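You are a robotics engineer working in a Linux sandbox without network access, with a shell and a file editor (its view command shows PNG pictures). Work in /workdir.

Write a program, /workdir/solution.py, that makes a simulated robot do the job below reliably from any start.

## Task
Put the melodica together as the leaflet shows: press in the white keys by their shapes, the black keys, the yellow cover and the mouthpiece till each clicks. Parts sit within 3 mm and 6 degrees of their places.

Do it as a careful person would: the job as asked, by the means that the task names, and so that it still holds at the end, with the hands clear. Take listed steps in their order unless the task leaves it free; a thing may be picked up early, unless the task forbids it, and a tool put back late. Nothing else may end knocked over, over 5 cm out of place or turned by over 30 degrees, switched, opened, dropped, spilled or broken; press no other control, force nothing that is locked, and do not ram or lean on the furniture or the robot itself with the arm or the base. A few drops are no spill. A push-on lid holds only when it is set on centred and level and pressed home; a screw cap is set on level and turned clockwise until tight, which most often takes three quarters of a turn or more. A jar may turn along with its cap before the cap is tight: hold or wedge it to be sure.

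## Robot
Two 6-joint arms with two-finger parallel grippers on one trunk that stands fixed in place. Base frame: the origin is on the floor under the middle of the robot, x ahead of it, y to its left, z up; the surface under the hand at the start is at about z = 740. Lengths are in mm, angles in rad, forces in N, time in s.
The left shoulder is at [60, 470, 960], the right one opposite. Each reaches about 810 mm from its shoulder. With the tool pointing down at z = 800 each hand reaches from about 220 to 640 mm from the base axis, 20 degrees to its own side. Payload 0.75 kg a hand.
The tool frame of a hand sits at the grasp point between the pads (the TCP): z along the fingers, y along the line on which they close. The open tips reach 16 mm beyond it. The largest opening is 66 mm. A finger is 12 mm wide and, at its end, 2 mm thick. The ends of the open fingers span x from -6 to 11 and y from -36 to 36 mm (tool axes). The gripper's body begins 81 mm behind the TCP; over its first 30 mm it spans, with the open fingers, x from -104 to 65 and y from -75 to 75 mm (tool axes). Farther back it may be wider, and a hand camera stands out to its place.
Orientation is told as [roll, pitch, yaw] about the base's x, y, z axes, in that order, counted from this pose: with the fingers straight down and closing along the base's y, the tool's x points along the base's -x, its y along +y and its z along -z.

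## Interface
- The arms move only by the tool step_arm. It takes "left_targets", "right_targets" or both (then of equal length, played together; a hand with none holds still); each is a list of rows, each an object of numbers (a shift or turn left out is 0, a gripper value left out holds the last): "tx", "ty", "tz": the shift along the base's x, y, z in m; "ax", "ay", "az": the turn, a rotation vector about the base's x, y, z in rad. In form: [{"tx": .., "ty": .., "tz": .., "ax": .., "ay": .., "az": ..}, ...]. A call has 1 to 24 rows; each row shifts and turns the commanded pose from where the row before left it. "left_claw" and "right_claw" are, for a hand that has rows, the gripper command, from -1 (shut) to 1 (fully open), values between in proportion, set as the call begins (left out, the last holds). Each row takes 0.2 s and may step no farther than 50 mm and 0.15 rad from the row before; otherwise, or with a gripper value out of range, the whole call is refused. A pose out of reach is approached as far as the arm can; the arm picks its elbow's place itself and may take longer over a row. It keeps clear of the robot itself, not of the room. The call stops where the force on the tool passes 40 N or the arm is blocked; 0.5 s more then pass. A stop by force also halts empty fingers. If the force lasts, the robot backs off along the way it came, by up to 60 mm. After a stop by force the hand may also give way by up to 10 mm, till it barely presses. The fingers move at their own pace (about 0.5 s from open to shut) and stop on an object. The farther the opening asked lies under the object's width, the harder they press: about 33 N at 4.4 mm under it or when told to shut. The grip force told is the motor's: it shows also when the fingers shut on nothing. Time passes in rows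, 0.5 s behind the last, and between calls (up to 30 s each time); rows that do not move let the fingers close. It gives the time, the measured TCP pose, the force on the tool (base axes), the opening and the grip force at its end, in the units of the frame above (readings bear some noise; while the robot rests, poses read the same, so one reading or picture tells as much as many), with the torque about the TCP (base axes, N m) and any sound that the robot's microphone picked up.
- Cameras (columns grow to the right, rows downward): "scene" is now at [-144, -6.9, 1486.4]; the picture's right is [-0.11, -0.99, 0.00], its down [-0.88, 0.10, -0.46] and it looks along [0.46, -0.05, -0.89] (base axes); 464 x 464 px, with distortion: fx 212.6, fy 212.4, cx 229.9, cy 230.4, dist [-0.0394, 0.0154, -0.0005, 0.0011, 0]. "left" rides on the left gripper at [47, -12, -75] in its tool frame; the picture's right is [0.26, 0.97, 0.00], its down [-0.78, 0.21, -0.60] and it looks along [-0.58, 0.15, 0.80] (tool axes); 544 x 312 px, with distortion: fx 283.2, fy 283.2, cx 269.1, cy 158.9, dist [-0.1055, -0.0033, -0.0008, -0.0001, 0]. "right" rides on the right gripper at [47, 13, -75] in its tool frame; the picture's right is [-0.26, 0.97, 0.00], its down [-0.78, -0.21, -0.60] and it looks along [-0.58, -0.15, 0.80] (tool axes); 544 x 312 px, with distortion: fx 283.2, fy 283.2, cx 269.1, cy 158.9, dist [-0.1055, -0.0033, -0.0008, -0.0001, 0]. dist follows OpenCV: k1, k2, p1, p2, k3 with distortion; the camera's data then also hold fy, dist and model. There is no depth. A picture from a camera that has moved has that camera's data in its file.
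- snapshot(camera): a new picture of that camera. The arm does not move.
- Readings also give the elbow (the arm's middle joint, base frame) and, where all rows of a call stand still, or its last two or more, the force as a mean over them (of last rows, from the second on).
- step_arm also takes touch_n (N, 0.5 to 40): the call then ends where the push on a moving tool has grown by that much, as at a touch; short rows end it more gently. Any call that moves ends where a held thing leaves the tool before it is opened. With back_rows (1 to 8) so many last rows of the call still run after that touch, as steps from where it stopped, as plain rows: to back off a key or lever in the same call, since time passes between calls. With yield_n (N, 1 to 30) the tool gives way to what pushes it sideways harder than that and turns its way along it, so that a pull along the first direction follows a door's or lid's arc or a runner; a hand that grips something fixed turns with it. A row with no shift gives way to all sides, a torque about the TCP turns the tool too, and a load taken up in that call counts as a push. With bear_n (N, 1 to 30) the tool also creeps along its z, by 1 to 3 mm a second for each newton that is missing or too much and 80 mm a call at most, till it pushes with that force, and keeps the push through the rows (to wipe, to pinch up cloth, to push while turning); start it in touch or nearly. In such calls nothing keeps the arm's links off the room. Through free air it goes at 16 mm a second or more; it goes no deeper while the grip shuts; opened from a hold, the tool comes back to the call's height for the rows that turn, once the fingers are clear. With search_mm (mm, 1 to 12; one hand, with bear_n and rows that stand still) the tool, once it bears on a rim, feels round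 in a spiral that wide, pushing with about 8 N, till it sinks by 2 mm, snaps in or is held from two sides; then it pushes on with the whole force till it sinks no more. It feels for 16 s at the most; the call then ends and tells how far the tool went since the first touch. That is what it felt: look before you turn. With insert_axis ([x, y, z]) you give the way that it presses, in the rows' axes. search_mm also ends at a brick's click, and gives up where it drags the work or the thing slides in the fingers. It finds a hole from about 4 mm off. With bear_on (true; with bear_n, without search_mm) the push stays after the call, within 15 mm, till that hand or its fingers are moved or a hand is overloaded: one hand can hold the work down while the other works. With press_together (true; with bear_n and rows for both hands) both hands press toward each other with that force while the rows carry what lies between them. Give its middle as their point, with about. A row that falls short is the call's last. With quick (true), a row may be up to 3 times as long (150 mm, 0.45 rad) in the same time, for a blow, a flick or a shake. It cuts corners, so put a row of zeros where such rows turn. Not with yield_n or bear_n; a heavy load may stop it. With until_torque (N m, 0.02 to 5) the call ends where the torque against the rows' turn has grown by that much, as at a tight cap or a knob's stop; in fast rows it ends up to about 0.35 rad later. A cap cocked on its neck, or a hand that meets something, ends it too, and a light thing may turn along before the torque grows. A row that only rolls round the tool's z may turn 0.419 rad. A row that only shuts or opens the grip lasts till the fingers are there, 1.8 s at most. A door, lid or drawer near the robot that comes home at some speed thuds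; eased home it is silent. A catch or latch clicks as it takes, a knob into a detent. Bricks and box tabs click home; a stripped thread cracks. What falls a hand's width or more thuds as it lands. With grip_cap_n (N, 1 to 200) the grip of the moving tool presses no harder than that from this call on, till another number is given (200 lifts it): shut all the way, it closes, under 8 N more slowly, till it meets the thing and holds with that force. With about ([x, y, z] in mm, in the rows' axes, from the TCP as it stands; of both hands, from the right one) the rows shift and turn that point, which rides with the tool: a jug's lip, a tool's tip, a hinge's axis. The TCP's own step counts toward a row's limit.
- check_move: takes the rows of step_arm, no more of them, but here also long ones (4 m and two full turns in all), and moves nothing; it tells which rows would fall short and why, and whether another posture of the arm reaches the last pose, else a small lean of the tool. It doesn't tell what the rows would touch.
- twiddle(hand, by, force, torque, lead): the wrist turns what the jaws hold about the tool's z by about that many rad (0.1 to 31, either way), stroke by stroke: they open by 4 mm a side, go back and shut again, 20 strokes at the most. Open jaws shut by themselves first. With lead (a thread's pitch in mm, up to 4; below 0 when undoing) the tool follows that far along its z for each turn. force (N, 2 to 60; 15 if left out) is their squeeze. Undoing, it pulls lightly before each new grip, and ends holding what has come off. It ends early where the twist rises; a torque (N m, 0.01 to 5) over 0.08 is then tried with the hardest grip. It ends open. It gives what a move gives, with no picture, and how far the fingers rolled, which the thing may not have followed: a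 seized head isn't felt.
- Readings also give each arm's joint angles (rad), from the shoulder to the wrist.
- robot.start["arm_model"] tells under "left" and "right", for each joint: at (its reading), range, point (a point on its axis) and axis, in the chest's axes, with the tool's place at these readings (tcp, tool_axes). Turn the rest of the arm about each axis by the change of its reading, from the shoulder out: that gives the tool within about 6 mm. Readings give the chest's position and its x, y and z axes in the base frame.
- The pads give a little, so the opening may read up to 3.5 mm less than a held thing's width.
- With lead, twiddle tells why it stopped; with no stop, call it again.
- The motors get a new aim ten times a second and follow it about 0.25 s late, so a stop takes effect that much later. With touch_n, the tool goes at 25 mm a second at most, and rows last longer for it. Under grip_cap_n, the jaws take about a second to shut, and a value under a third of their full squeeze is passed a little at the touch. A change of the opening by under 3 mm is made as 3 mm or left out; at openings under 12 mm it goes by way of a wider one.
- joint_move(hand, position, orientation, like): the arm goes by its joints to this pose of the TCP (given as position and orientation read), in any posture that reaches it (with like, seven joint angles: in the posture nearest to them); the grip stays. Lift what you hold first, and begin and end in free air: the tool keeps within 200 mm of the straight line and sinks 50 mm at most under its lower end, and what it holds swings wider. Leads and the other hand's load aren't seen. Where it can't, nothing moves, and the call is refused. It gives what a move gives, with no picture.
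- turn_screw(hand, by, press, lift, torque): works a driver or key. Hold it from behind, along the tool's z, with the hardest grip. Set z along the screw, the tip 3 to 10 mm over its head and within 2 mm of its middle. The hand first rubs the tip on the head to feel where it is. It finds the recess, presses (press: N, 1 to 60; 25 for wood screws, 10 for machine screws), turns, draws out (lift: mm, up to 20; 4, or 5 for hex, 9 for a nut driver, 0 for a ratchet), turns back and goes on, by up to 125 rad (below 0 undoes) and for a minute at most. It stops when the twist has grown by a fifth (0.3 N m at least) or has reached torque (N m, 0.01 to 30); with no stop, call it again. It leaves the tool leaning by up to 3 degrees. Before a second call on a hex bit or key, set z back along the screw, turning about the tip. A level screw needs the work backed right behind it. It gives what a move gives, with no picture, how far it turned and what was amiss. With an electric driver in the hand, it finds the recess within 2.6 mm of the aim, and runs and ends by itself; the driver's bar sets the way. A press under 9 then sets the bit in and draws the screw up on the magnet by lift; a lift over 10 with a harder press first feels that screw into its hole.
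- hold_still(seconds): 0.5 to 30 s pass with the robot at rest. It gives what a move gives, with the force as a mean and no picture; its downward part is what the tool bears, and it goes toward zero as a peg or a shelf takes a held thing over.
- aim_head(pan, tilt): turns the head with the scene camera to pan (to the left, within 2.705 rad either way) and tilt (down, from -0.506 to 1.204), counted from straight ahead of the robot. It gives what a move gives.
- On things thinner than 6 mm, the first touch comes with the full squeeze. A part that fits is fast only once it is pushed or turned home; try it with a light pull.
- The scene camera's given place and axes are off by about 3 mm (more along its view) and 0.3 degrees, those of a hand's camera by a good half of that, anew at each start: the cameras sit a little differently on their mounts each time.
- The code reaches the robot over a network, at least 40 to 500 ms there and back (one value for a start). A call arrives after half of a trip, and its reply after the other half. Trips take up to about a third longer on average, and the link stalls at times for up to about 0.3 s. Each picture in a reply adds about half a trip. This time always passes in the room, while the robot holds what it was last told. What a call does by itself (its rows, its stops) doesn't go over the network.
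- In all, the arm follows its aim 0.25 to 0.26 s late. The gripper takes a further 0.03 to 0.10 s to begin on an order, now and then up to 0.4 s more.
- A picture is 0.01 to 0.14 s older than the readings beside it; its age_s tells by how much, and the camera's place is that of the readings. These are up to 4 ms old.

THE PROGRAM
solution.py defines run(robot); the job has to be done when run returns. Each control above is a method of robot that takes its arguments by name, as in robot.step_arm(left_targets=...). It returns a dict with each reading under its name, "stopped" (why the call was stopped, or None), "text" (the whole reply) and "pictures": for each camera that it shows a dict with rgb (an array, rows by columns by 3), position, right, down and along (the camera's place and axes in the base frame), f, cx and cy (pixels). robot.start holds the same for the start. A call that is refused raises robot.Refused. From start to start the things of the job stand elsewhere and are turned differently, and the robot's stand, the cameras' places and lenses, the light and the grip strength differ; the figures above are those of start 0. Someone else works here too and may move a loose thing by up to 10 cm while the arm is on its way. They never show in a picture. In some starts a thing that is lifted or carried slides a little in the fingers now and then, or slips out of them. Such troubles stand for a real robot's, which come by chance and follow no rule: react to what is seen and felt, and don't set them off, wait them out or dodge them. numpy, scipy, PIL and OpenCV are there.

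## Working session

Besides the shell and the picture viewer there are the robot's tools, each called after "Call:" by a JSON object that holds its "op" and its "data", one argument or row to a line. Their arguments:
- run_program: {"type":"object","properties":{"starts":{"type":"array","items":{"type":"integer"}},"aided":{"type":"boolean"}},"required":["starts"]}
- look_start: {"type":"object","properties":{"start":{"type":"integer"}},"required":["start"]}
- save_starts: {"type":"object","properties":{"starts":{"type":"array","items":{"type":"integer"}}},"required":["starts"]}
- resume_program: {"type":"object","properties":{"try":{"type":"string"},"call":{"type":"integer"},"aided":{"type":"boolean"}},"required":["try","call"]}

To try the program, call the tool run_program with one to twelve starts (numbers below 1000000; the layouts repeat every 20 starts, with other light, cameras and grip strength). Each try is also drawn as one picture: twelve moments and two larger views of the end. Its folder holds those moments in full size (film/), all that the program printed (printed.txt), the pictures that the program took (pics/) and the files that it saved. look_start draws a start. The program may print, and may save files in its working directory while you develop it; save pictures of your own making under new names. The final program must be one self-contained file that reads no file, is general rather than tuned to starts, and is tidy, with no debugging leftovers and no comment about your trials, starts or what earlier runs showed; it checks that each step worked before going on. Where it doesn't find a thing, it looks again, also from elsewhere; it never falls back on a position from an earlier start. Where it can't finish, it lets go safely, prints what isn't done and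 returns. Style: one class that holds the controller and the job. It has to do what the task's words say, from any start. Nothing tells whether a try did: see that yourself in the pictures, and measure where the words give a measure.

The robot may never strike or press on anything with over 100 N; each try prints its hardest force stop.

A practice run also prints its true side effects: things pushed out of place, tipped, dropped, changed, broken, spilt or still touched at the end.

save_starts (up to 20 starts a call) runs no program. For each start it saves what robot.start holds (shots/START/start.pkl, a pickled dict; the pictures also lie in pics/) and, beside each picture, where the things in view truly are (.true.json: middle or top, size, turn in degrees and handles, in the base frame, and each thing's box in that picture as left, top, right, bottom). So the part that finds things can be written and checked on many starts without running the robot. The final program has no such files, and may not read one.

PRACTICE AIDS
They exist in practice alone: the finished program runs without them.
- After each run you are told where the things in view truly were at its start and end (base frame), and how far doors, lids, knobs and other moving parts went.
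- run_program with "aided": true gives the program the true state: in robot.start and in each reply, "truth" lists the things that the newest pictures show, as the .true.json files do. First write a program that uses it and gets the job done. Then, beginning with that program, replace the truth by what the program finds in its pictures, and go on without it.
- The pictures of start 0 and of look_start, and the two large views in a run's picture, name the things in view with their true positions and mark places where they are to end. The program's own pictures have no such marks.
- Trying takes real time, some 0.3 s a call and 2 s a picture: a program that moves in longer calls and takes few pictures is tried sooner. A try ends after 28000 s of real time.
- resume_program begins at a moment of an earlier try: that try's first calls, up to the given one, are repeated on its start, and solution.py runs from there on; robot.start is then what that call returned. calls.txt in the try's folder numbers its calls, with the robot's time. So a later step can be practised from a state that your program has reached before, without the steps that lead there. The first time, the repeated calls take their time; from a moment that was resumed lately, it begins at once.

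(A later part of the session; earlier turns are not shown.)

```bash
cd /workdir && cat solution.py && diff -r src v/src_064 && echo same && cat exp4.py | head -60 && cat summ.py && cat endv.py
```

```text
import sys; sys.path.insert(0,'/workdir')
from exp4 import *
def run(robot):
    X(Spy(robot)).assemble()
same
from exp3 import *
import dev,os
dev.U=U
def fmt(a):
    if isinstance(a,(float,np.floating)): return '%.2f'%a
    if isinstance(a,np.ndarray): return '['+' '.join('%.1f'%x for x in a.ravel())+']'
    if isinstance(a,(list,tuple)): return '('+' '.join(map(fmt,a))+')'
    return str(a)
def state(s): return {k:v for k,v in vars(s).items() if k not in('robot','reading')}
class X(Assembler):
    def note(s,*a,pic=None,views=None):
        n=s.robot.n
        print('#%d t%.0f'%(n,s.reading['time_s']),*map(fmt,a),file=open('trace.txt','a'))
        if a[0]=='SETBACK': print('#%d k%d'%(n,len(s.seated)),a[1],file=open('setbacks.txt','a'))
        if pic:
            os.makedirs('d',exist_ok=True); names={id(v):k for k,v in SHAPES.items()}
            V=[Record(**vars(v)|dict(rgb=cv2.imencode('.png',v.rgb)[1],clear=cv2.imencode('.png',v.clear)[1])) for v in pic[0]]
            pickle.dump(dict(views=V,items=[(names.get(id(sh),'work'),p) for sh,p in pic[1]],k=len(s.seated),body=s.body,held={h:s.arms[h].held for h in HANDS},tools={h:s.tool(h) for h in HANDS}),open('d/%d.pkl'%n,'wb'))
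        if views: pickle.dump(dict(views=views,things=list(s.robot.things.values()),state=state(s),n=n),open('scan%s.pkl'%(n if s.seated or s.racks else ''),'wb'))
    def mark(s):
        os.makedirs('st',exist_ok=True); pickle.dump(state(s),open('st/%d.pkl'%s.robot.n,'wb')); s.note('MARK',len(s.seated),'cpu',time.process_time())
    def mount(s,kind,seat):
        s.mark(); Assembler.mount(s,kind,seat)
    def go_on(s,upto=19,tries=8):
        trouble=None
        for kind,seat in JOB[len(s.seated):upto]: trouble=trouble or s.persist(tries,s.mount,kind,seat)
        s.mark(); s.finish(trouble)
def resumed(robot,run,n):
    s=X.__new__(X); vars(s).update(pickle.load(open(f'/workdir/runs/{run}/st/{n}.pkl','rb'))); s.robot=Spy(robot); s.robot.n=n; vars(s).setdefault('handled',set())
    s.reading=robot.start
    for a in s.arms.values(): a.size=(312,544,3)
    if 'left_width' not in s.reading: s.reading=s.robot.hold_still(seconds=0.5)
    return s
def loadd(run,n):
    d=pickle.load(open(glob.glob(f'/workdir/runs/{run}/d/{n}.pkl')[0],'rb'))
    for v in d['views']: v.rgb=cv2.imdecode(v.rgb,-1); v.clear=cv2.imdecode(v.clear,-1)
    d['shapes']=[(assembled(d['k']) if k=='work' else SHAPES[k],p) for k,p in d['items']]
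    return d
def midway(robot,run,mark,n):
    s=resumed(robot,run,mark); d=loadd(run,n); s.body=d['body']; s.robot.n=n; s.reading=s.robot.hold_still(seconds=0.5)
    for h in HANDS: s.arms[h].held=d['held'][h]; s.arms[h].q=backward(h,s.read_tool(h)); s.forget_command(h)
    return s
def verdict(s):
    T=s.robot.snapshot(camera='scene').get('truth')
    if not T or not s.seated: return
    pickle.dump(T,open('end.pkl','wb'))
    T=[t for t in T if t['name'].endswith(('key','cover','mouthpiece'))]; B=np.array([t['centre'] for t in T])
    C=np.array([carry(s.body@p.pose,(SHAPES[p.kind].corners.min(0)+SHAPES[p.kind].corners.max(0))/2) for p in s.seated]); i=cKDTree(B).query(C)[1]
    E=(B[i]-C)@s.body[:3,:3]; E-=np.median(E,0)
    print('END',' '.join('%s%.0f,%.0f,%.0f/%d'%(p.kind[0],*e,T[j]['tilt']) for p,e,j in zip(s.seated,E,i) if abs(e).max()>1.3 or T[j]['tilt']>0 or p.kind in STANDS))
import sys,re,glob
for r in sorted(glob.glob('/workdir/runs/%s*/trace.txt'%sys.argv[1]),key=lambda r:int(re.search(r'start(\d+)',r)[1])):
    o=''
    for l in open(r):
        w=l.split(); t=w[2]
        if t=='MARK': o+=' |%s%s:'%(w[3],w[0] if len(sys.argv)>2 else '')
        elif t=='PICK': o+=w[3][0]
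        elif t=='grip': o+='g'
        elif t=='line': o+='.'
        elif t=='push': o+=w[3]+('!' if w[4]!='0' else ',')
        elif t=='inspect': o+='(%.0f)'%float(w[5]) if float(w[3])>.55 else '(%.0f?%s)'%(float(w[5]),w[3])
        elif t=='SETBACK': o+='<%s %s>'%(w[0],' '.join(w[3:]).replace('the ',''))
        elif t=='UPSET': o+='^'
        elif t in('about','stock','nudge','slide','search','DROP','again'): o+='['+t+']'
    print(r.split('/')[-2],o.replace('(-0)','').replace('(0)','').replace('(-1)',''),l.split()[0],l.split()[1])
# endv.py RUNPREFIX -> v/a.png : for each start, final film frame crop and the last two hand pictures
import sys,glob,re,cv2,numpy as np
rows=[]
for d in [x for p in sys.argv[1:] for x in sorted(glob.glob(f'/workdir/runs/{p}*'))]:
    f=cv2.imread(sorted(glob.glob(d+'/film/*'))[-1])
    c=cv2.resize(f[120:268,200:440],(510,312),interpolation=cv2.INTER_CUBIC)
    P=sorted(glob.glob(d+'/pics/*.png'),key=lambda p:int(re.search(r'/(\d+)_\w+\.png',p)[1]))
    P=[p for p in P if 'scene' not in p][-2:]
    r=np.hstack([c]+[cv2.imread(p) for p in P])
    cv2.putText(r,d.split('/')[-1],(5,20),0,.7,(0,0,255),2)
    rows.append(r)
im=np.vstack(rows)
cv2.imwrite('/workdir/v/a.png',cv2.resize(im,None,fx=.85,fy=.85,interpolation=cv2.INTER_AREA))
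```

Call:
{"op": "run_program", "data": {
  "starts": [1015,1035,1055,1000,1001,1003,1004,1006,1012,1013,1017,1019]
}}

```text
start 1015: the program ran to its end; ended at 1501 s after 1115 calls; force stops 0; side effects: none; picture: runs/064_start1015/film.png
truly, at the start (base frame, mm): melodica body middle [414.0, 70.0, 758.0], turned -96.0 degrees; white melodica key middle [331.0, -352.0, 758.0], turned -91.0 degrees; white melodica key middle [346.0, -178.0, 750.0], turned -100.0 degrees; white melodica key middle [472.0, -310.0, 758.0], turned -91.0 degrees; white melodica key middle [329.0, -397.0, 758.0], turned -91.0 degrees; white melodica key middle [333.0, -262.0, 758.0], turned -91.0 degrees; white melodica key middle [470.0, -355.0, 758.0], turned -91.0 degrees; white melodica key middle [474.0, -221.0, 758.0], turned -91.0 degrees; white melodica key middle [332.0, -307.0, 758.0], turned -91.0 degrees; white melodica key middle [476.0, -481.0, 750.0], turned -85.0 degrees; white melodica key middle [473.0, -266.0, 758.0], turned -91.0 degrees; black melodica key middle [199.0, 276.0, 745.0], turned -19.0 degrees; black melodica key middle [385.0, 339.0, 763.0], turned -90.0 degrees; black melodica key middle [385.0, 294.0, 763.0], turned -90.0 degrees; black melodica key middle [385.0, 249.0, 763.0], turned -90.0 degrees; black melodica key middle [504.0, 444.0, 745.0], turned -35.0 degrees
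truly, at the end (base frame, mm): melodica body middle [423.0, 68.0, 758.0], turned -96.0 degrees; white melodica key middle [425.0, 165.0, 765.0], turned -96.0 degrees; white melodica key middle [423.0, 144.0, 766.0], turned -96.0 degrees; white melodica key middle [406.0, -27.0, 765.0], turned -96.0 degrees; white melodica key middle [418.0, 101.0, 766.0], turned -96.0 degrees; white melodica key middle [408.0, -6.0, 766.0], turned -96.0 degrees; white melodica key middle [414.0, 58.0, 766.0], turned -96.0 degrees; white melodica key middle [421.0, 122.0, 765.0], turned -96.0 degrees; white melodica key middle [410.0, 15.0, 766.0], turned -96.0 degrees; white melodica key middle [416.0, 80.0, 765.0], turned -96.0 degrees; white melodica key middle [413.0, 37.0, 765.0], turned -96.0 degrees; black melodica key middle [430.0, -19.0, 770.0], turned -96.0 degrees; black melodica key middle [440.0, 88.0, 770.0], turned -96.0 degrees; black melodica key middle [436.0, 45.0, 770.0], turned -96.0 degrees; black melodica key middle [445.0, 131.0, 770.0], turned -96.0 degrees; black melodica key middle [432.0, 2.0, 770.0], turned -96.0 degrees
Part 8, at 718 s: the part slipped out of the fingers.
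All parts are in place.

start 1035: the program ran to its end; ended at 1430 s after 1074 calls; force stops 0; side effects: none; picture: runs/064_start1035/film.png
truly, at the start (base frame, mm): melodica body middle [414.0, 70.0, 758.0], turned -96.0 degrees; white melodica key middle [331.0, -352.0, 758.0], turned -91.0 degrees; white melodica key middle [346.0, -178.0, 750.0], turned -100.0 degrees; white melodica key middle [472.0, -310.0, 758.0], turned -91.0 degrees; white melodica key middle [329.0, -397.0, 758.0], turned -91.0 degrees; white melodica key middle [333.0, -262.0, 758.0], turned -91.0 degrees; white melodica key middle [470.0, -355.0, 758.0], turned -91.0 degrees; white melodica key middle [474.0, -221.0, 758.0], turned -91.0 degrees; white melodica key middle [332.0, -307.0, 758.0], turned -91.0 degrees; white melodica key middle [476.0, -481.0, 750.0], turned -85.0 degrees; white melodica key middle [473.0, -266.0, 758.0], turned -91.0 degrees; black melodica key middle [199.0, 276.0, 745.0], turned -19.0 degrees; black melodica key middle [385.0, 339.0, 763.0], turned -90.0 degrees; black melodica key middle [385.0, 294.0, 763.0], turned -90.0 degrees; black melodica key middle [385.0, 249.0, 763.0], turned -90.0 degrees; black melodica key middle [504.0, 444.0, 745.0], turned -35.0 degrees
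truly, at the end (base frame, mm): melodica body middle [425.0, 75.0, 758.0], turned -95.0 degrees; white melodica key middle [421.0, 108.0, 765.0], turned -95.0 degrees; white melodica key middle [424.0, 151.0, 766.0], turned -95.0 degrees; white melodica key middle [409.0, -20.0, 766.0], turned -95.0 degrees; white melodica key middle [426.0, 173.0, 765.0], turned -95.0 degrees; white melodica key middle [411.0, 1.0, 766.0], turned -95.0 degrees; white melodica key middle [417.0, 65.0, 766.0], turned -95.0 degrees; white melodica key middle [422.0, 130.0, 766.0], turned -95.0 degrees; white melodica key middle [413.0, 23.0, 766.0], turned -95.0 degrees; white melodica key middle [418.0, 87.0, 766.0], turned -95.0 degrees; white melodica key middle [415.0, 44.0, 766.0], turned -95.0 degrees; black melodica key middle [433.0, -12.0, 770.0], turned -95.0 degrees; black melodica key middle [438.0, 53.0, 770.0], turned -95.0 degrees; black melodica key middle [440.0, 74.0, 770.0], turned -95.0 degrees; black melodica key middle [446.0, 138.0, 770.0], turned -95.0 degrees; black melodica key middle [435.0, 10.0, 770.0], turned -95.0 degrees
Part 5, at 498 s: the part is not where it was.
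All parts are in place.

start 1055: the program ran to its end; ended at 1857 s after 1300 calls; force stops 1, the hardest at 40 N; side effects: none; picture: runs/064_start1055/film.png
truly, at the start (base frame, mm): melodica body middle [414.0, 70.0, 758.0], turned -96.0 degrees; white melodica key middle [331.0, -352.0, 758.0], turned -91.0 degrees; white melodica key middle [346.0, -178.0, 750.0], turned -100.0 degrees; white melodica key middle [472.0, -310.0, 758.0], turned -91.0 degrees; white melodica key middle [329.0, -397.0, 758.0], turned -91.0 degrees; white melodica key middle [333.0, -262.0, 758.0], turned -91.0 degrees; white melodica key middle [470.0, -355.0, 758.0], turned -91.0 degrees; white melodica key middle [474.0, -221.0, 758.0], turned -91.0 degrees; white melodica key middle [332.0, -307.0, 758.0], turned -91.0 degrees; white melodica key middle [476.0, -481.0, 750.0], turned -85.0 degrees; white melodica key middle [473.0, -266.0, 758.0], turned -91.0 degrees; black melodica key middle [385.0, 339.0, 763.0], turned -90.0 degrees; black melodica key middle [385.0, 294.0, 763.0], turned -90.0 degrees; black melodica key middle [385.0, 249.0, 763.0], turned -90.0 degrees; black melodica key middle [504.0, 444.0, 745.0], turned -35.0 degrees; black melodica key middle [481.0, 339.0, 763.0], turned -90.0 degrees
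truly, at the end (base frame, mm): melodica body middle [435.0, 78.0, 758.0], turned -96.0 degrees; white melodica key middle [430.0, 111.0, 766.0], turned -96.0 degrees; white melodica key middle [434.0, 154.0, 766.0], turned -96.0 degrees; white melodica key middle [418.0, -17.0, 765.0], turned -96.0 degrees; white melodica key middle [436.0, 175.0, 765.0], turned -96.0 degrees; white melodica key middle [420.0, 4.0, 766.0], turned -96.0 degrees; white melodica key middle [426.0, 68.0, 766.0], turned -96.0 degrees; white melodica key middle [432.0, 132.0, 766.0], turned -96.0 degrees; white melodica key middle [422.0, 25.0, 766.0], turned -96.0 degrees; white melodica key middle [428.0, 90.0, 765.0], turned -96.0 degrees; white melodica key middle [424.0, 47.0, 766.0], turned -96.0 degrees; black melodica key middle [442.0, -9.0, 770.0], turned -96.0 degrees; black melodica key middle [448.0, 55.0, 770.0], turned -96.0 degrees; black melodica key middle [450.0, 77.0, 770.0], turned -96.0 degrees; black melodica key middle [456.0, 141.0, 771.0], turned -96.0 degrees; black melodica key middle [444.0, 12.0, 770.0], turned -96.0 degrees
Part 1, at 293 s: the part slipped out of the fingers.
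Part 1, at 335 s: the part did not stay in its seat.
Part 3, at 624 s: the part is not where it was.
Part 4, at 723 s: the part has shifted in the fingers.
Part 17, at 1548 s: the part is not where it was.
All parts are in place.

start 1000: the program ran to its end; ended at 1496 s after 1096 calls; force stops 0; side effects: none; picture: runs/064_start1000/film.png
truly, at the start (base frame, mm): melodica body middle [430.0, -65.0, 758.0], turned -94.0 degrees; white melodica key middle [348.0, -378.0, 758.0], turned -90.0 degrees; white melodica key middle [348.0, -243.0, 758.0], turned -90.0 degrees; white melodica key middle [488.0, -333.0, 758.0], turned -90.0 degrees; white melodica key middle [373.0, -497.0, 750.0], turned 67.0 degrees; white melodica key middle [348.0, -288.0, 758.0], turned -90.0 degrees; white melodica key middle [488.0, -378.0, 758.0], turned -90.0 degrees; white melodica key middle [488.0, -243.0, 758.0], turned -90.0 degrees; white melodica key middle [348.0, -333.0, 758.0], turned -90.0 degrees; white melodica key middle [505.0, -489.0, 753.0], turned 12.0 degrees; white melodica key middle [488.0, -288.0, 758.0], turned -90.0 degrees; black melodica key middle [612.0, 443.0, 748.0], turned 76.0 degrees; black melodica key middle [567.0, 380.0, 762.0], turned -58.0 degrees; black melodica key middle [288.0, 209.0, 745.0], turned 2.0 degrees; black melodica key middle [531.0, 143.0, 745.0], turned 113.0 degrees; black melodica key middle [703.0, 405.0, 749.0], turned 40.0 degrees
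truly, at the end (base frame, mm): melodica body middle [422.0, -59.0, 758.0], turned -93.0 degrees; white melodica key middle [412.0, -112.0, 765.0], turned -93.0 degrees; white melodica key middle [417.0, 16.0, 766.0], turned -93.0 degrees; white melodica key middle [412.0, -91.0, 765.0], turned -93.0 degrees; white melodica key middle [418.0, 38.0, 766.0], turned -93.0 degrees; white melodica key middle [413.0, -69.0, 766.0], turned -93.0 degrees; white melodica key middle [414.0, -48.0, 766.0], turned -93.0 degrees; white melodica key middle [416.0, -5.0, 765.0], turned -93.0 degrees; white melodica key middle [415.0, -26.0, 766.0], turned -93.0 degrees; white melodica key middle [410.0, -134.0, 765.0], turned -93.0 degrees; white melodica key middle [409.0, -155.0, 765.0], turned -93.0 degrees; black melodica key middle [437.0, -60.0, 770.0], turned -93.0 degrees; black melodica key middle [441.0, 26.0, 770.0], turned -93.0 degrees; black melodica key middle [438.0, -38.0, 771.0], turned -93.0 degrees; black melodica key middle [436.0, -81.0, 770.0], turned -93.0 degrees; black melodica key middle [433.0, -146.0, 770.0], turned -93.0 degrees
All parts are in place.

start 1001: the program ran to its end; ended at 1430 s after 1068 calls; force stops 0; side effects: none; picture: runs/064_start1001/film.png
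truly, at the start (base frame, mm): melodica body middle [453.0, -18.0, 758.0], turned -90.0 degrees; white melodica key middle [329.0, -365.0, 758.0], turned -91.0 degrees; white melodica key middle [417.0, -183.0, 750.0], turned -90.0 degrees; white melodica key middle [470.0, -321.0, 758.0], turned -91.0 degrees; white melodica key middle [335.0, -430.0, 758.0], turned -95.0 degrees; white melodica key middle [330.0, -275.0, 758.0], turned -91.0 degrees; white melodica key middle [469.0, -366.0, 758.0], turned -91.0 degrees; white melodica key middle [471.0, -231.0, 758.0], turned -91.0 degrees; white melodica key middle [330.0, -320.0, 758.0], turned -91.0 degrees; white melodica key middle [620.0, -394.0, 750.0], turned 146.0 degrees; white melodica key middle [470.0, -276.0, 758.0], turned -91.0 degrees; black melodica key middle [428.0, 423.0, 763.0], turned -95.0 degrees; black melodica key middle [424.0, 378.0, 763.0], turned -95.0 degrees; black melodica key middle [420.0, 334.0, 763.0], turned -95.0 degrees; black melodica key middle [435.0, 196.0, 745.0], turned 5.0 degrees; black melodica key middle [557.0, 439.0, 749.0], turned 84.0 degrees
truly, at the end (base frame, mm): melodica body middle [439.0, -24.0, 758.0], turned -86.0 degrees; white melodica key middle [434.0, -78.0, 765.0], turned -86.0 degrees; white melodica key middle [430.0, -14.0, 765.0], turned -86.0 degrees; white melodica key middle [437.0, -121.0, 766.0], turned -86.0 degrees; white melodica key middle [424.0, 72.0, 765.0], turned -86.0 degrees; white melodica key middle [436.0, -99.0, 766.0], turned -86.0 degrees; white melodica key middle [432.0, -35.0, 766.0], turned -86.0 degrees; white melodica key middle [427.0, 29.0, 765.0], turned -86.0 degrees; white melodica key middle [429.0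, 8.0, 766.0], turned -86.0 degrees; white melodica key middle [426.0, 51.0, 766.0], turned -86.0 degrees; white melodica key middle [433.0, -56.0, 765.0], turned -86.0 degrees; black melodica key middle [452.0, -1.0, 770.0], turned -86.0 degrees; black melodica key middle [450.0, 42.0, 770.0], turned -86.0 degrees; black melodica key middle [448.0, 63.0, 770.0], turned -86.0 degrees; black melodica key middle [454.0, -23.0, 770.0], turned -86.0 degrees; black melodica key middle [458.0, -87.0, 770.0], turned -86.0 degrees
Part 12, at 783 s: the body is not where it was.
All parts are in place.

start 1003: the program ran to its end; ended at 1408 s after 1054 calls; force stops 0; side effects: none; picture: runs/064_start1003/film.png
truly, at the start (base frame, mm): melodica body middle [453.0, -18.0, 758.0], turned -90.0 degrees; white melodica key middle [319.0, -360.0, 758.0], turned -92.0 degrees; white melodica key middle [324.0, -225.0, 758.0], turned -92.0 degrees; white melodica key middle [460.0, -320.0, 758.0], turned -92.0 degrees; white melodica key middle [318.0, -405.0, 758.0], turned -92.0 degrees; white melodica key middle [322.0, -270.0, 758.0], turned -92.0 degrees; white melodica key middle [459.0, -365.0, 758.0], turned -92.0 degrees; white melodica key middle [464.0, -230.0, 758.0], turned -92.0 degrees; white melodica key middle [321.0, -315.0, 758.0], turned -92.0 degrees; white melodica key middle [403.0, -495.0, 750.0], turned 95.0 degrees; white melodica key middle [462.0, -275.0, 758.0], turned -92.0 degrees; black melodica key middle [443.0, 423.0, 750.0], turned -175.0 degrees; black melodica key middle [398.0, 357.0, 763.0], turned -92.0 degrees; black melodica key middle [396.0, 312.0, 763.0], turned -92.0 degrees; black melodica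 key middle [437.0, 190.0, 745.0], turned 65.0 degrees; black melodica key middle [527.0, 420.0, 750.0], turned 87.0 degrees
truly, at the end (base frame, mm): melodica body middle [440.0, -18.0, 758.0], turned -91.0 degrees; white melodica key middle [431.0, -72.0, 766.0], turned -91.0 degrees; white melodica key middle [433.0, 57.0, 766.0], turned -91.0 degrees; white melodica key middle [431.0, -115.0, 766.0], turned -91.0 degrees; white melodica key middle [433.0, 79.0, 765.0], turned -91.0 degrees; white melodica key middle [431.0, -93.0, 766.0], turned -91.0 degrees; white melodica key middle [432.0, -29.0, 766.0], turned -91.0 degrees; white melodica key middle [433.0, 36.0, 765.0], turned -91.0 degrees; white melodica key middle [433.0, 14.0, 766.0], turned -91.0 degrees; white melodica key middle [432.0, -7.0, 765.0], turned -91.0 degrees; white melodica key middle [432.0, -50.0, 766.0], turned -91.0 degrees; black melodica key middle [455.0, -18.0, 770.0], turned -91.0 degrees; black melodica key middle [455.0, 3.0, 770.0], turned -91.0 degrees; black melodica key middle [456.0, 46.0, 770.0], turned -91.0 degrees; black melodica key middle [455.0, -40.0, 770.0], turned -91.0 degrees; black melodica key middle [455.0, -83.0, 770.0], turned -91.0 degrees
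Part 1, at 225 s: the part slipped out of the fingers.
Part 1, at 275 s: the left hand was stopped.
Part 2, at 406 s: the part is not where it was.
All parts are in place.

start 1004: the program ran to its end; ended at 1801 s after 1284 calls; force stops 1, the hardest at 40 N; side effects: none; picture: runs/064_start1004/film.png
truly, at the start (base frame, mm): melodica body middle [404.0, -94.0, 758.0], turned 81.0 degrees; white melodica key middle [295.0, -464.0, 758.0], turned -91.0 degrees; white melodica key middle [297.0, -329.0, 758.0], turned -91.0 degrees; white melodica key middle [435.0, -421.0, 758.0], turned -91.0 degrees; white melodica key middle [294.0, -509.0, 758.0], turned -91.0 degrees; white melodica key middle [296.0, -374.0, 758.0], turned -91.0 degrees; white melodica key middle [435.0, -466.0, 758.0], turned -91.0 degrees; white melodica key middle [437.0, -331.0, 758.0], turned -91.0 degrees; white melodica key middle [296.0, -419.0, 758.0], turned -91.0 degrees; white melodica key middle [464.0, -528.0, 758.0], turned 99.0 degrees; white melodica key middle [436.0, -376.0, 758.0], turned -91.0 degrees; black melodica key middle [307.0, 283.0, 745.0], turned 33.0 degrees; black melodica key middle [417.0, 281.0, 763.0], turned -98.0 degrees; black melodica key middle [369.0, 237.0, 747.0], turned -180.0 degrees; black melodica key middle [435.0, 108.0, 745.0], turned 69.0 degrees; black melodica key middle [448.0, 341.0, 750.0], turned 179.0 degrees
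truly, at the end (base frame, mm): melodica body middle [407.0, -98.0, 758.0], turned 80.0 degrees; white melodica key middle [408.0, -131.0, 765.0], turned 80.0 degrees; white melodica key middle [416.0, -88.0, 765.0], turned 80.0 degrees; white melodica key middle [431.0, -4.0, 766.0], turned 80.0 degrees; white melodica key middle [423.0, -46.0, 766.0], turned 80.0 degrees; white melodica key middle [427.0, -25.0, 766.0], turned 80.0 degrees; white melodica key middle [412.0, -110.0, 765.0], turned 80.0 degrees; white melodica key middle [405.0, -152.0, 766.0], turned 80.0 degrees; white melodica key middle [397.0, -194.0, 766.0], turned 80.0 degrees; white melodica key middle [401.0, -173.0, 765.0], turned 80.0 degrees; white melodica key middle [420.0, -67.0, 766.0], turned 80.0 degrees; black melodica key middle [380.0, -159.0, 770.0], turned 80.0 degrees; black melodica key middle [403.0, -32.0, 770.0], turned 80.0 degrees; black melodica key middle [391.0, -95.0, 770.0], turned 80.0 degrees; black melodica key middle [406.0, -10.0, 770.0], turned 80.0 degrees; black melodica key middle [376.0, -180.0, 770.0], turned 80.0 degrees
Part 15, at 1081 s: the part is not where it was.
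Part 15, at 1208 s: the part did not find its seat.
Part 15, at 1317 s: the right hand was stopped.
Part 18, at 1574 s: the part slipped out of the fingers.
All parts are in place.

start 1006: the program ran to its end; ended at 1817 s after 1191 calls; force stops 0; side effects: none; picture: runs/064_start1006/film.png
truly, at the start (base frame, mm): melodica body middle [460.0, -31.0, 758.0], turned 89.0 degrees; white melodica key middle [360.0, -415.0, 758.0], turned -89.0 degrees; white melodica key middle [289.0, -234.0, 750.0], turned 128.0 degrees; white melodica key middle [499.0, -367.0, 758.0], turned -89.0 degrees; white melodica key middle [317.0, -524.0, 750.0], turned -94.0 degrees; white melodica key middle [358.0, -325.0, 758.0], turned -89.0 degrees; white melodica key middle [500.0, -412.0, 758.0], turned -89.0 degrees; white melodica key middle [473.0, -210.0, 750.0], turned -71.0 degrees; white melodica key middle [359.0, -370.0, 758.0], turned -89.0 degrees; white melodica key middle [636.0, -477.0, 750.0], turned -53.0 degrees; white melodica key middle [498.0, -322.0, 758.0], turned -89.0 degrees; black melodica key middle [422.0, 341.0, 746.0], turned 86.0 degrees; black melodica key middle [436.0, 262.0, 763.0], turned -96.0 degrees; black melodica key middle [431.0, 218.0, 763.0], turned -96.0 degrees; black melodica key middle [382.0, 171.0, 749.0], turned 174.0 degrees; black melodica key middle [637.0, 388.0, 745.0], turned 55.0 degrees
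truly, at the end (base frame, mm): melodica body middle [451.0, -48.0, 758.0], turned 89.0 degrees; white melodica key middle [458.0, -81.0, 766.0], turned 89.0 degrees; white melodica key middle [459.0, -38.0, 766.0], turned 89.0 degrees; white melodica key middle [458.0, -102.0, 766.0], turned 89.0 degrees; white melodica key middle [459.0, 5.0, 766.0], turned 89.0 degrees; white melodica key middle [458.0, -124.0, 766.0], turned 89.0 degrees; white melodica key middle [458.0, -59.0, 766.0], turned 89.0 degrees; white melodica key middle [459.0, -16.0, 766.0], turned 89.0 degrees; white melodica key middle [457.0, -145.0, 765.0], turned 89.0 degrees; white melodica key middle [459.0, 27.0, 766.0], turned 89.0 degrees; white melodica key middle [460.0, 48.0, 765.0], turned 89.0 degrees; black melodica key middle [436.0, 16.0, 770.0], turned 89.0 degrees; black melodica key middle [435.0, -113.0, 770.0], turned 89.0 degrees; black melodica key middle [434.0, -134.0, 770.0], turned 89.0 degrees; black melodica key middle [435.0, -70.0, 770.0], turned 89.0 degrees; black melodica key middle [436.0, -27.0, 770.0], turned 89.0 degrees
Part 10, at 813 s: the left hand was stopped.
Part 16, at 1362 s: the part is not where it was.
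Part 18, at 1671 s: the part did not find its seat.
All parts are in place.

start 1012: the program ran to its end; ended at 1313 s after 1029 calls; force stops 1, the hardest at 40 N; side effects: none; picture: runs/064_start1012/film.png
truly, at the start (base frame, mm): melodica body middle [466.0, -67.0, 758.0], turned -91.0 degrees; white melodica key middle [332.0, -405.0, 758.0], turned -91.0 degrees; white melodica key middle [335.0, -270.0, 758.0], turned -91.0 degrees; white melodica key middle [522.0, -357.0, 756.0], turned -92.0 degrees; white melodica key middle [332.0, -450.0, 758.0], turned -91.0 degrees; white melodica key middle [334.0, -315.0, 758.0], turned -91.0 degrees; white melodica key middle [492.0, -424.0, 759.0], turned 86.0 degrees; white melodica key middle [475.0, -273.0, 758.0], turned -91.0 degrees; white melodica key middle [333.0, -360.0, 758.0], turned -91.0 degrees; white melodica key middle [432.0, -548.0, 750.0], turned -139.0 degrees; white melodica key middle [474.0, -318.0, 758.0], turned -91.0 degrees; black melodica key middle [491.0, 374.0, 763.0], turned -88.0 degrees; black melodica key middle [492.0, 329.0, 763.0], turned -88.0 degrees; black melodica key middle [354.0, 275.0, 745.0], turned 25.0 degrees; black melodica key middle [385.0, 169.0, 745.0], turned 86.0 degrees; black melodica key middle [587.0, 377.0, 763.0], turned -88.0 degrees
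truly, at the end (base frame, mm): melodica body middle [451.0, -62.0, 758.0], turned -92.0 degrees; white melodica key middle [444.0, -30.0, 766.0], turned -92.0 degrees; white melodica key middle [442.0, -72.0, 765.0], turned -92.0 degrees; white melodica key middle [442.0, -94.0, 766.0], turned -92.0 degrees; white melodica key middle [441.0, -115.0, 766.0], turned -92.0 degrees; white melodica key middle [441.0, -137.0, 766.0], turned -92.0 degrees; white melodica key middle [443.0, -51.0, 766.0], turned -92.0 degrees; white melodica key middle [444.0, -8.0, 765.0], turned -92.0 degrees; white melodica key middle [445.0, 35.0, 765.0], turned -92.0 degrees; white melodica key middle [445.0, 13.0, 766.0], turned -92.0 degrees; white melodica key middle [440.0, -158.0, 766.0], turned -92.0 degrees; black melodica key middle [467.0, -41.0, 770.0], turned -92.0 degrees; black melodica key middle [468.0, 2.0, 770.0], turned -92.0 degrees; black melodica key middle [466.0, -84.0, 770.0], turned -92.0 degrees; black melodica key middle [467.0, -62.0, 770.0], turned -92.0 degrees; black melodica key middle [463.0, -148.0, 770.0], turned -92.0 degrees
Part 4, at 402 s: the part slipped out of the fingers.
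Part 10, at 678 s: the part is not where it was.
All parts are in place.

start 1013: the program ran to its end; ended at 1786 s after 1324 calls; force stops 0; side effects: none; picture: runs/064_start1013/film.png
truly, at the start (base frame, mm): melodica body middle [497.0, -35.0, 758.0], turned -85.0 degrees; white melodica key middle [322.0, -357.0, 758.0], turned -89.0 degrees; white melodica key middle [319.0, -222.0, 758.0], turned -89.0 degrees; white melodica key middle [461.0, -309.0, 758.0], turned -89.0 degrees; white melodica key middle [358.0, -528.0, 750.0], turned -155.0 degrees; white melodica key middle [320.0, -267.0, 758.0], turned -89.0 degrees; white melodica key middle [462.0, -354.0, 758.0], turned -89.0 degrees; white melodica key middle [459.0, -219.0, 758.0], turned -89.0 degrees; white melodica key middle [321.0, -312.0, 758.0], turned -89.0 degrees; white melodica key middle [586.0, -525.0, 750.0], turned -111.0 degrees; white melodica key middle [460.0, -264.0, 758.0], turned -89.0 degrees; black melodica key middle [341.0, 394.0, 745.0], turned -27.0 degrees; black melodica key middle [464.0, 288.0, 763.0], turned -77.0 degrees; black melodica key middle [366.0, 264.0, 745.0], turned 175.0 degrees; black melodica key middle [512.0, 233.0, 750.0], turned -166.0 degrees; black melodica key middle [600.0, 420.0, 745.0], turned 90.0 degrees
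truly, at the end (base frame, mm): melodica body middle [502.0, -40.0, 758.0], turned -84.0 degrees; white melodica key middle [485.0, 55.0, 766.0], turned -85.0 degrees; white melodica key middle [487.0, 34.0, 766.0], turned -84.0 degrees; white melodica key middle [503.0, -137.0, 766.0], turned -84.0 degrees; white melodica key middle [491.0, -9.0, 766.0], turned -85.0 degrees; white melodica key middle [501.0, -116.0, 766.0], turned -84.0 degrees; white melodica key middle [495.0, -52.0, 765.0], turned -84.0 degrees; white melodica key middle [489.0, 12.0, 766.0], turned -84.0 degrees; white melodica key middle [499.0, -95.0, 765.0], turned -85.0 degrees; white melodica key middle [493.0, -31.0, 766.0], turned -84.0 degrees; white melodica key middle [497.0, -73.0, 766.0], turned -84.0 degrees; black melodica key middle [515.0, -18.0, 770.0], turned -84.0 degrees; black melodica key middle [525.0, -125.0, 770.0], turned -84.0 degrees; black melodica key middle [509.0, 47.0, 770.0], turned -84.0 degrees; black melodica key middle [517.0, -39.0, 770.0], turned -84.0 degrees; black melodica key middle [511.0, 25.0, 770.0], turned -84.0 degrees
Part 4, at 438 s: the part slipped out of the fingers.
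Part 4, at 484 s: the part did not stay in its seat.
Part 18, at 1615 s: the part slipped out of the fingers.
All parts are in place.

start 1017: the program ran to its end; ended at 1489 s after 1102 calls; force stops 0; side effects: none; picture: runs/064_start1017/film.png
truly, at the start (base frame, mm): melodica body middle [403.0, -18.0, 758.0], turned -90.0 degrees; white melodica key middle [276.0, -392.0, 758.0], turned -93.0 degrees; white melodica key middle [283.0, -258.0, 758.0], turned -93.0 degrees; white melodica key middle [418.0, -355.0, 758.0], turned -93.0 degrees; white melodica key middle [294.0, -479.0, 754.0], turned -93.0 degrees; white melodica key middle [280.0, -302.0, 758.0], turned -93.0 degrees; white melodica key middle [415.0, -400.0, 758.0], turned -93.0 degrees; white melodica key middle [422.0, -265.0, 758.0], turned -93.0 degrees; white melodica key middle [278.0, -347.0, 758.0], turned -93.0 degrees; white melodica key middle [579.0, -436.0, 750.0], turned -68.0 degrees; white melodica key middle [420.0, -310.0, 758.0], turned -93.0 degrees; black melodica key middle [278.0, 478.0, 745.0], turned 168.0 degrees; black melodica key middle [401.0, 317.0, 763.0], turned -90.0 degrees; black melodica key middle [362.0, 281.0, 750.0], turned -180.0 degrees; black melodica key middle [434.0, 202.0, 750.0], turned -90.0 degrees; black melodica key middle [602.0, 409.0, 745.0], turned 64.0 degrees
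truly, at the end (base frame, mm): melodica body middle [384.0, -24.0, 758.0], turned -88.0 degrees; white melodica key middle [378.0, -78.0, 766.0], turned -88.0 degrees; white melodica key middle [375.0, 51.0, 766.0], turned -88.0 degrees; white melodica key middle [379.0, -121.0, 765.0], turned -88.0 degrees; white melodica key middle [374.0, 73.0, 766.0], turned -88.0 degrees; white melodica key middle [378.0, -99.0, 766.0], turned -88.0 degrees; white melodica key middle [377.0, -35.0, 766.0], turned -88.0 degrees; white melodica key middle [375.0, 30.0, 765.0], turned -88.0 degrees; white melodica key middle [376.0, 8.0, 766.0], turned -88.0 degrees; white melodica key middle [376.0, -13.0, 766.0], turned -88.0 degrees; white melodica key middle [377.0, -56.0, 765.0], turned -88.0 degrees; black melodica key middle [400.0, -45.0, 770.0], turned -88.0 degrees; black melodica key middle [397.0, 63.0, 770.0], turned -88.0 degrees; black melodica key middle [402.0, -109.0, 770.0], turned -88.0 degrees; black melodica key middle [400.0, -23.0, 770.0], turned -88.0 degrees; black melodica key middle [398.0, 41.0, 770.0], turned -88.0 degrees
All parts are in place.

start 1019: the program ran to its end; ended at 1644 s after 1044 calls; force stops 1, the hardest at 40 N; side effects: none; picture: runs/064_start1019/film.png
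truly, at the start (base frame, mm): melodica body middle [452.0, 28.0, 758.0], turned -70.0 degrees; white melodica key middle [292.0, -387.0, 758.0], turned -95.0 degrees; white melodica key middle [322.0, -259.0, 758.0], turned -89.0 degrees; white melodica key middle [435.0, -353.0, 758.0], turned -95.0 degrees; white melodica key middle [369.0, -502.0, 750.0], turned -92.0 degrees; white melodica key middle [299.0, -297.0, 758.0], turned -95.0 degrees; white melodica key middle [431.0, -398.0, 758.0], turned -95.0 degrees; white melodica key middle [454.0, -190.0, 750.0], turned 87.0 degrees; white melodica key middle [296.0, -342.0, 758.0], turned -95.0 degrees; white melodica key middle [614.0, -477.0, 750.0], turned -59.0 degrees; white melodica key middle [439.0, -308.0, 758.0], turned -95.0 degrees; black melodica key middle [310.0, 425.0, 745.0], turned -116.0 degrees; black melodica key middle [426.0, 326.0, 763.0], turned -89.0 degrees; black melodica key middle [427.0, 281.0, 763.0], turned -89.0 degrees; black melodica key middle [428.0, 236.0, 763.0], turned -89.0 degrees; black melodica key middle [538.0, 374.0, 763.0], turned 129.0 degrees
truly, at the end (base frame, mm): melodica body middle [433.0, 32.0, 758.0], turned -68.0 degrees; white melodica key middle [413.0, 59.0, 766.0], turned -68.0 degrees; white melodica key middle [421.0, 39.0, 765.0], turned -68.0 degrees; white melodica key middle [437.0, -1.0, 766.0], turned -68.0 degrees; white melodica key middle [445.0, -21.0, 765.0], turned -68.0 degrees; white melodica key middle [429.0, 19.0, 766.0], turned -68.0 degrees; white melodica key middle [453.0, -41.0, 765.0], turned -68.0 degrees; white melodica key middle [461.0, -61.0, 766.0], turned -68.0 degrees; white melodica key middle [390.0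, 119.0, 766.0], turned -68.0 degrees; white melodica key middle [398.0, 99.0, 765.0], turned -68.0 degrees; white melodica key middle [405.0, 79.0, 766.0], turned -68.0 degrees; black melodica key middle [455.0, 17.0, 770.0], turned -68.0 degrees; black melodica key middle [439.0, 57.0, 770.0], turned -68.0 degrees; black melodica key middle [423.0, 97.0, 770.0], turned -68.0 degrees; black melodica key middle [415.0, 117.0, 770.0], turned -68.0 degrees; black melodica key middle [447.0, 37.0, 770.0], turned -68.0 degrees
Part 15, at 1070 s: the part is not where it was.
All parts are in place.
```

```bash
cd /workdir && python endv.py '064_start100[0-4]' && cp v/a.png v/a1.png && python endv.py '064_start1006' '064_start101[235]' && cp v/a.png v/a2.png && python endv.py '064_start101[79]' '064_start10[35]5' && cp v/a.png v/a3.png; python summ.py 064 | cut -c1-900; grep -h " low" runs/064*/trace.txt | head -20; grep -n "rake" runs/064*/trace.txt | head
```

```text
064_start1000 [stock] |0:Lg...7,12,12,(8)12! |1:Mg.....7,12! |2:Rg....7,....7,12! |3:Lg...7,12,(5)12! |4:Mg...7,12! |5:Mg........12! |6:Rg..7,12! |7:Lg..7,12,(6)12! |8:Mggg..7,12! |9:Rg..7,12,(6)12! |10:bg..7,(4)12! |11:bg.7,(4)12!(1) |12:bgg...7,12,(5)12!(1) |13:bgg......7,12,12,(7)12!(1) |14:bgg..7,12,(6)12! |15:[nudge]g[about]bgg............7,(6)12! |16:[nudge]g[about]bgg..12,(5)12! |17:cg...12,(6)12,17!(3) |18:mg..7,12! #1094 t1490
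064_start1001 [stock] |0:Lgg..7,12,(6)12! |1:Mgg..7,12! |2:Rg......12! |3:Lg..7,12,(6)12! |4:Mg..7,12! |5:Mg..7,12! |6:Rg.7,12! |7:Lg..7,(5)12! |8:Mg..12! |9:Rg..7,12,12,(6)12! |10:bg.......12,17,(3)12! |11:bg......................<#612 body is not where it was> |11:[again]gg..7,(4)12!(3) |12:bgg..7,(4)12! |13:bgg..7,12,(4)12! |14:bgg..7,12,(4)12! |15:bgg..7,(4)12!(1) |16:bgg..7,(5)12! |17:cg...7,(1)12!(2) |18:mg..7,12! #1066 t1423
064_start1003 [stock] |0:Lg^<#131 part slipped out of fingers> |0:[about]Lg^<#165 left hand was stopped> |0:[about]Lgg...7,12,12,(7)12,17! |1:M<#250 part is not where it was> |1:[about]Mgg..7,12! |2:Rg.......7,12! |3:Lg..7,12,12,(7)12! |4:Mg..7,12! |5:Mg......7,12! |6:Rg...7,12! |7:Lg..7,12,(6)12! |8:Mg..7,12! |9:Rg....7,12,(6)12! |10:bg..7,(5)12! |11:bg.......7,(4)12! |12:bg....7,12,(5)12! |13:bgg..7,(4)12! |14:bgg..7,(5)12!(1) |15:bgg..7,(5)12! |16:bgg..12,(8)12! |17:cg..7,(2)12,17,23!(1) |18:mg...7,12! #1052 t1400
064_start1004 [stock] |0:Lg..7,12,12,(6)12! |1:Mg..7,12! |2:Rg..7,12! |3:Lg........7,12,(5)12! |4:Mg........7,12! |5:Mg........7,12! |6:Rg...7,12! |7:Lg.....7,12,(6)12! |8:Mg..7,12! |9:Rg..7,12,(6)12! |10:bgg.......7,12,(3)12! |11:bgg..7,(4)12!(2) |12:bgg..7,(5)12! |13:bgg...7,(4)12! |14:b<#779 part is not where it was> |14:[about]bgg........................................<#894 part did not find its seat> |14:[about]bgg....7,(4)<#968 right hand was stopped> |14:(4)12!(1) |15:bgg..7,12! |16:[nudge]g[about]bgg..7,(4)12! |17:cg^<#1140 part slipped out of fingers> |17:[about]cg........7,12,(3)12,17!(1) |18:[slide][again]mgg..7,12,12,^17! #1282 t1794
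064_start1006 [stock] |0:Lg......7,12,(7)12! |1:Mg..7,12! |2:Rg..12! |3:Lg..7,12,(6)12! |4:Mg........7,12! |5:Mg......7,12,17,(3)12! |6:Rg..7,12! |7:Lg..7,12,12,(7)12! |8:Mgg..7,(4)12! |9:Rg<#526 left hand was stopped> |9:g....7,12,(6)12! |10:bgg..7,(4)12! |11:bgg..7,(4)12!(1) |12:bgg..7,(5)12!(1) |13:bgg..7,12,(3)12!(1) |14:bgg..7,(4)12!(1) |15:bg<#887 part is not where it was> |15:gg.....7,12!(0?0.51) |16:bggg..7,12,12!(1) |17:cg..7,........7,....7,12,17,..7,12,17,<#1100 part did not find its seat> |17:...7,(2)12,17,23!(1) |18:mgg.7,12,12,^17! #1189 t1810
064_start1012 [stock] |0:Lgg.................7,12,12,(9)12! |1:Mg..7,12! |2:Rg.....7,12! |3:Lg^<#290 part slipped out of fingers> |3:[about]L^g..........7,12,(6)12! |4:Mg..7,12! |5:Mg..7,12! |6:Rg..7,12! |7:Lg..7,12,(6)12! |8:Mg..7,12! |9:R<#529 part is not where it was> |9:[about]Rg..7,12,(6)12!(1) |10:bg...7,(5)12!(1) |11:bg....7,12,(3)12!(1) |12:bg......7,(5)12! |13:bgg.....7,(-2) |14:bgg..7,12,(6)12!(1) |15:bgg..7,(5)12! |16:bgg..7,12! |17:cg.....7,(1)12!(1) |18:mg..7,12,12! #1027 t1307
064_start1013 [stock] |0:Lgg..7,12,..7,12,17,.12,(7)12,17! |1:Mgg...7,12! |2:Rg....7,12! |3:Lg..<#311 part slipped out of fingers> |3:(1?0.51)[again](11?0.34)<#335 part did not stay in its seat> |3:[about][about][search]Lggg..7,(7)12,17! |4:Mg..7,12! |5:[slide][again]Mg..7,12! |6:Rg...7,12! |7:Lg...7,12,(5)12! |8:Mg......7,12! |9:Rg..7,12,(6)12! |10:bgg..7,(4)12! |11:bgg...7,(5)12!(2) |12:bgg.......7,(4)12! |13:bgg..7,12,17,(1)(1) |14:bgg..7,(5)12! |15:bgg..12,(6)12!(1) |16:[search][stock]bgg..7,(1)12! |17:cg^<#1209 part slipped out of fingers> |17:[about]cg..7,12,(2)12!(2) |18:[slide][again]mg..7,12! #1322 t1780
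064_start1015 [stock] |0:Lgg..7,12,12,(8)12! |1:Mgg.7,12! |2:Rgg.7,12! |3:Lgg...7,12,7,12,17,12,(8)12! |4:Mgg..12,(4)12! |5:Mgg.7,12! |6:Rg....12! |7:Lg^<#499 part slipped out of fingers> |7:[about]Lg..........12,(7)12! |8:Mg..7,12! |9:Rg..7,(4)12! |10:bg..7,12!(1) |11:bg..........7,12!(1) |12:bg.........7,12! |13:bg..7,12!(2?0.54) |14:[slide][again]bg.........7,12,17,(2)12!(1) |15:bgg......7,(5)12! |16:[nudge][about]bgg....7,(4)12! |17:cg..7,12!(1) |18:[slide][again]mg..7,12! #1113 t1494
064_start1017 [stock] |0:Lgg..12,(7)12! |1:Mgg..7,12! |2:Rg..7,12! |3:Lg.....7,12,(4)12! |4:Mg..7,12! |5:Mg.......7,12! |6:Rg.....7,12! |7:Lg..7,(5)12! |8:Mg........7,12! |9:Rg..7,12,(5)12! |10:bg....12!(1) |11:bgg..7,(5)12!(2) |12:bgg...7,(5)12! |13:bgg...7,(5)12! |14:bgg.......7,(5)12! |15:bgg..7,12! |16:[search][stock]bgg..7,12,(6)12! |17:cg........7,12,(2)12!(2) |18:mg..7,12! #1100 t1482
064_start1019 [stock] |0:Lgg..7,12,7,(6)12! |1:Mg..7,12! |2:Rg......7,12! |3:Lgg..7,12,12,(9)12! |4:Mg.7,12! |5:Mg....7,12! |6:Rg..7,12! |7:Lg.7,12,(6)12,17! |8:Mg..7,12! |9:Rg..7,12,(6)12! |10:bg....7,12!(1) |11:bg....7,12! |12:bg.....7,12! |13:bg......7,(4)12!(1) |14:b<#693 part is not where it was> |14:[about]bgg..7,(4)12! |15:bgg..7,12,(4)12! |16:[nudge]g[about]bgg..12,(3)12!(1) |17:cg.......7,12,(2)12!(1) |18:mg.......7,12,12,^17,^23,(4)g7,12,^17! #1042 t1635
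064_start1035 [stock] |0:Lgg..7,(6)12! |1:Mgg..7,12! |2:Rgg..7,12! |3:Lgg.7,12,(6)12! |4:M<#342 part is not where it was> |4:[about]Mgg.....7,12! |5:Mgg..7,12! |6:Rg..7,12! |7:Lg....7,12,..12,(7)12! |8:[slide][again]Mg...7,12! |9:Rg.................7,12,(7)12! |10:bg..7,12!(1) |11:bg..........7,12! |12:bg......7,12! |13:bg..7,12!(1) |14:bg.7,12! |15:bgg...7,(5)12! |16:[nudge][about]bgg........12,(4)12! |17:cg......7,(2)12,17!(1) |18:[slide][again]mg..7,12! #1072 t1424
064_start1055 [stock] |0:Lgg..<#168 part slipped out of fingers> |0:(1?0.41)[again](2?0.46)<#189 part did not stay in its seat> |0:[about][about][search]Lggg..7,12,(5)12! |1:Mgg..12! |2:Rg<#374 part is not where it was> |2:g.7,12,..7,12! |3:Lgg<#446 part has shifted in fingers> |3:gg...7,12,(6)12! |4:Mgg..7,12,17! |5:Mgg.7,12! |6:[slide][again]Rg.....7,12! |7:Lg......7,12,(6)12,17! |8:Mg........7,12! |9:Rg..7,12,(6)12! |10:bg..12! |11:bg.........7,12,.......7,12,17,...........7,12!(1) |12:bg...........7,12! |13:bg...7,12!(1) |14:bg.............7,12!(2) |15:bgg..7,(6)12!(1) |16:b<#1107 part is not where it was> |16:[about][nudge][about]bgg..7,(5)12! |17:cg....7,(4)12!(1) |18:[slide][again]mg..7,12,12,^17! #1297 t1847
#1184 t1804 low left 4.25
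runs/064_start1015/trace.txt:681:#942 t1233 nudge rake black left [204.1 272.9 745.0] (44.00 18.22) [204.1 272.9 753.8] [-0.6 0.8 0.0] [-0.5 -0.3 -0.8]
runs/064_start1035/trace.txt:641:#879 t1139 nudge rake black left [202.4 274.1 744.4] (44.66 18.35) [205.7 276.4 753.9] [-0.6 0.8 0.0] [-0.5 -0.3 -0.8]
runs/064_start1055/trace.txt:843:#1119 t1569 nudge rake black left [204.3 274.8 744.4] (59.54 18.19) [204.3 274.8 753.7] [-0.6 0.8 0.0] [-0.5 -0.3 -0.8]
```

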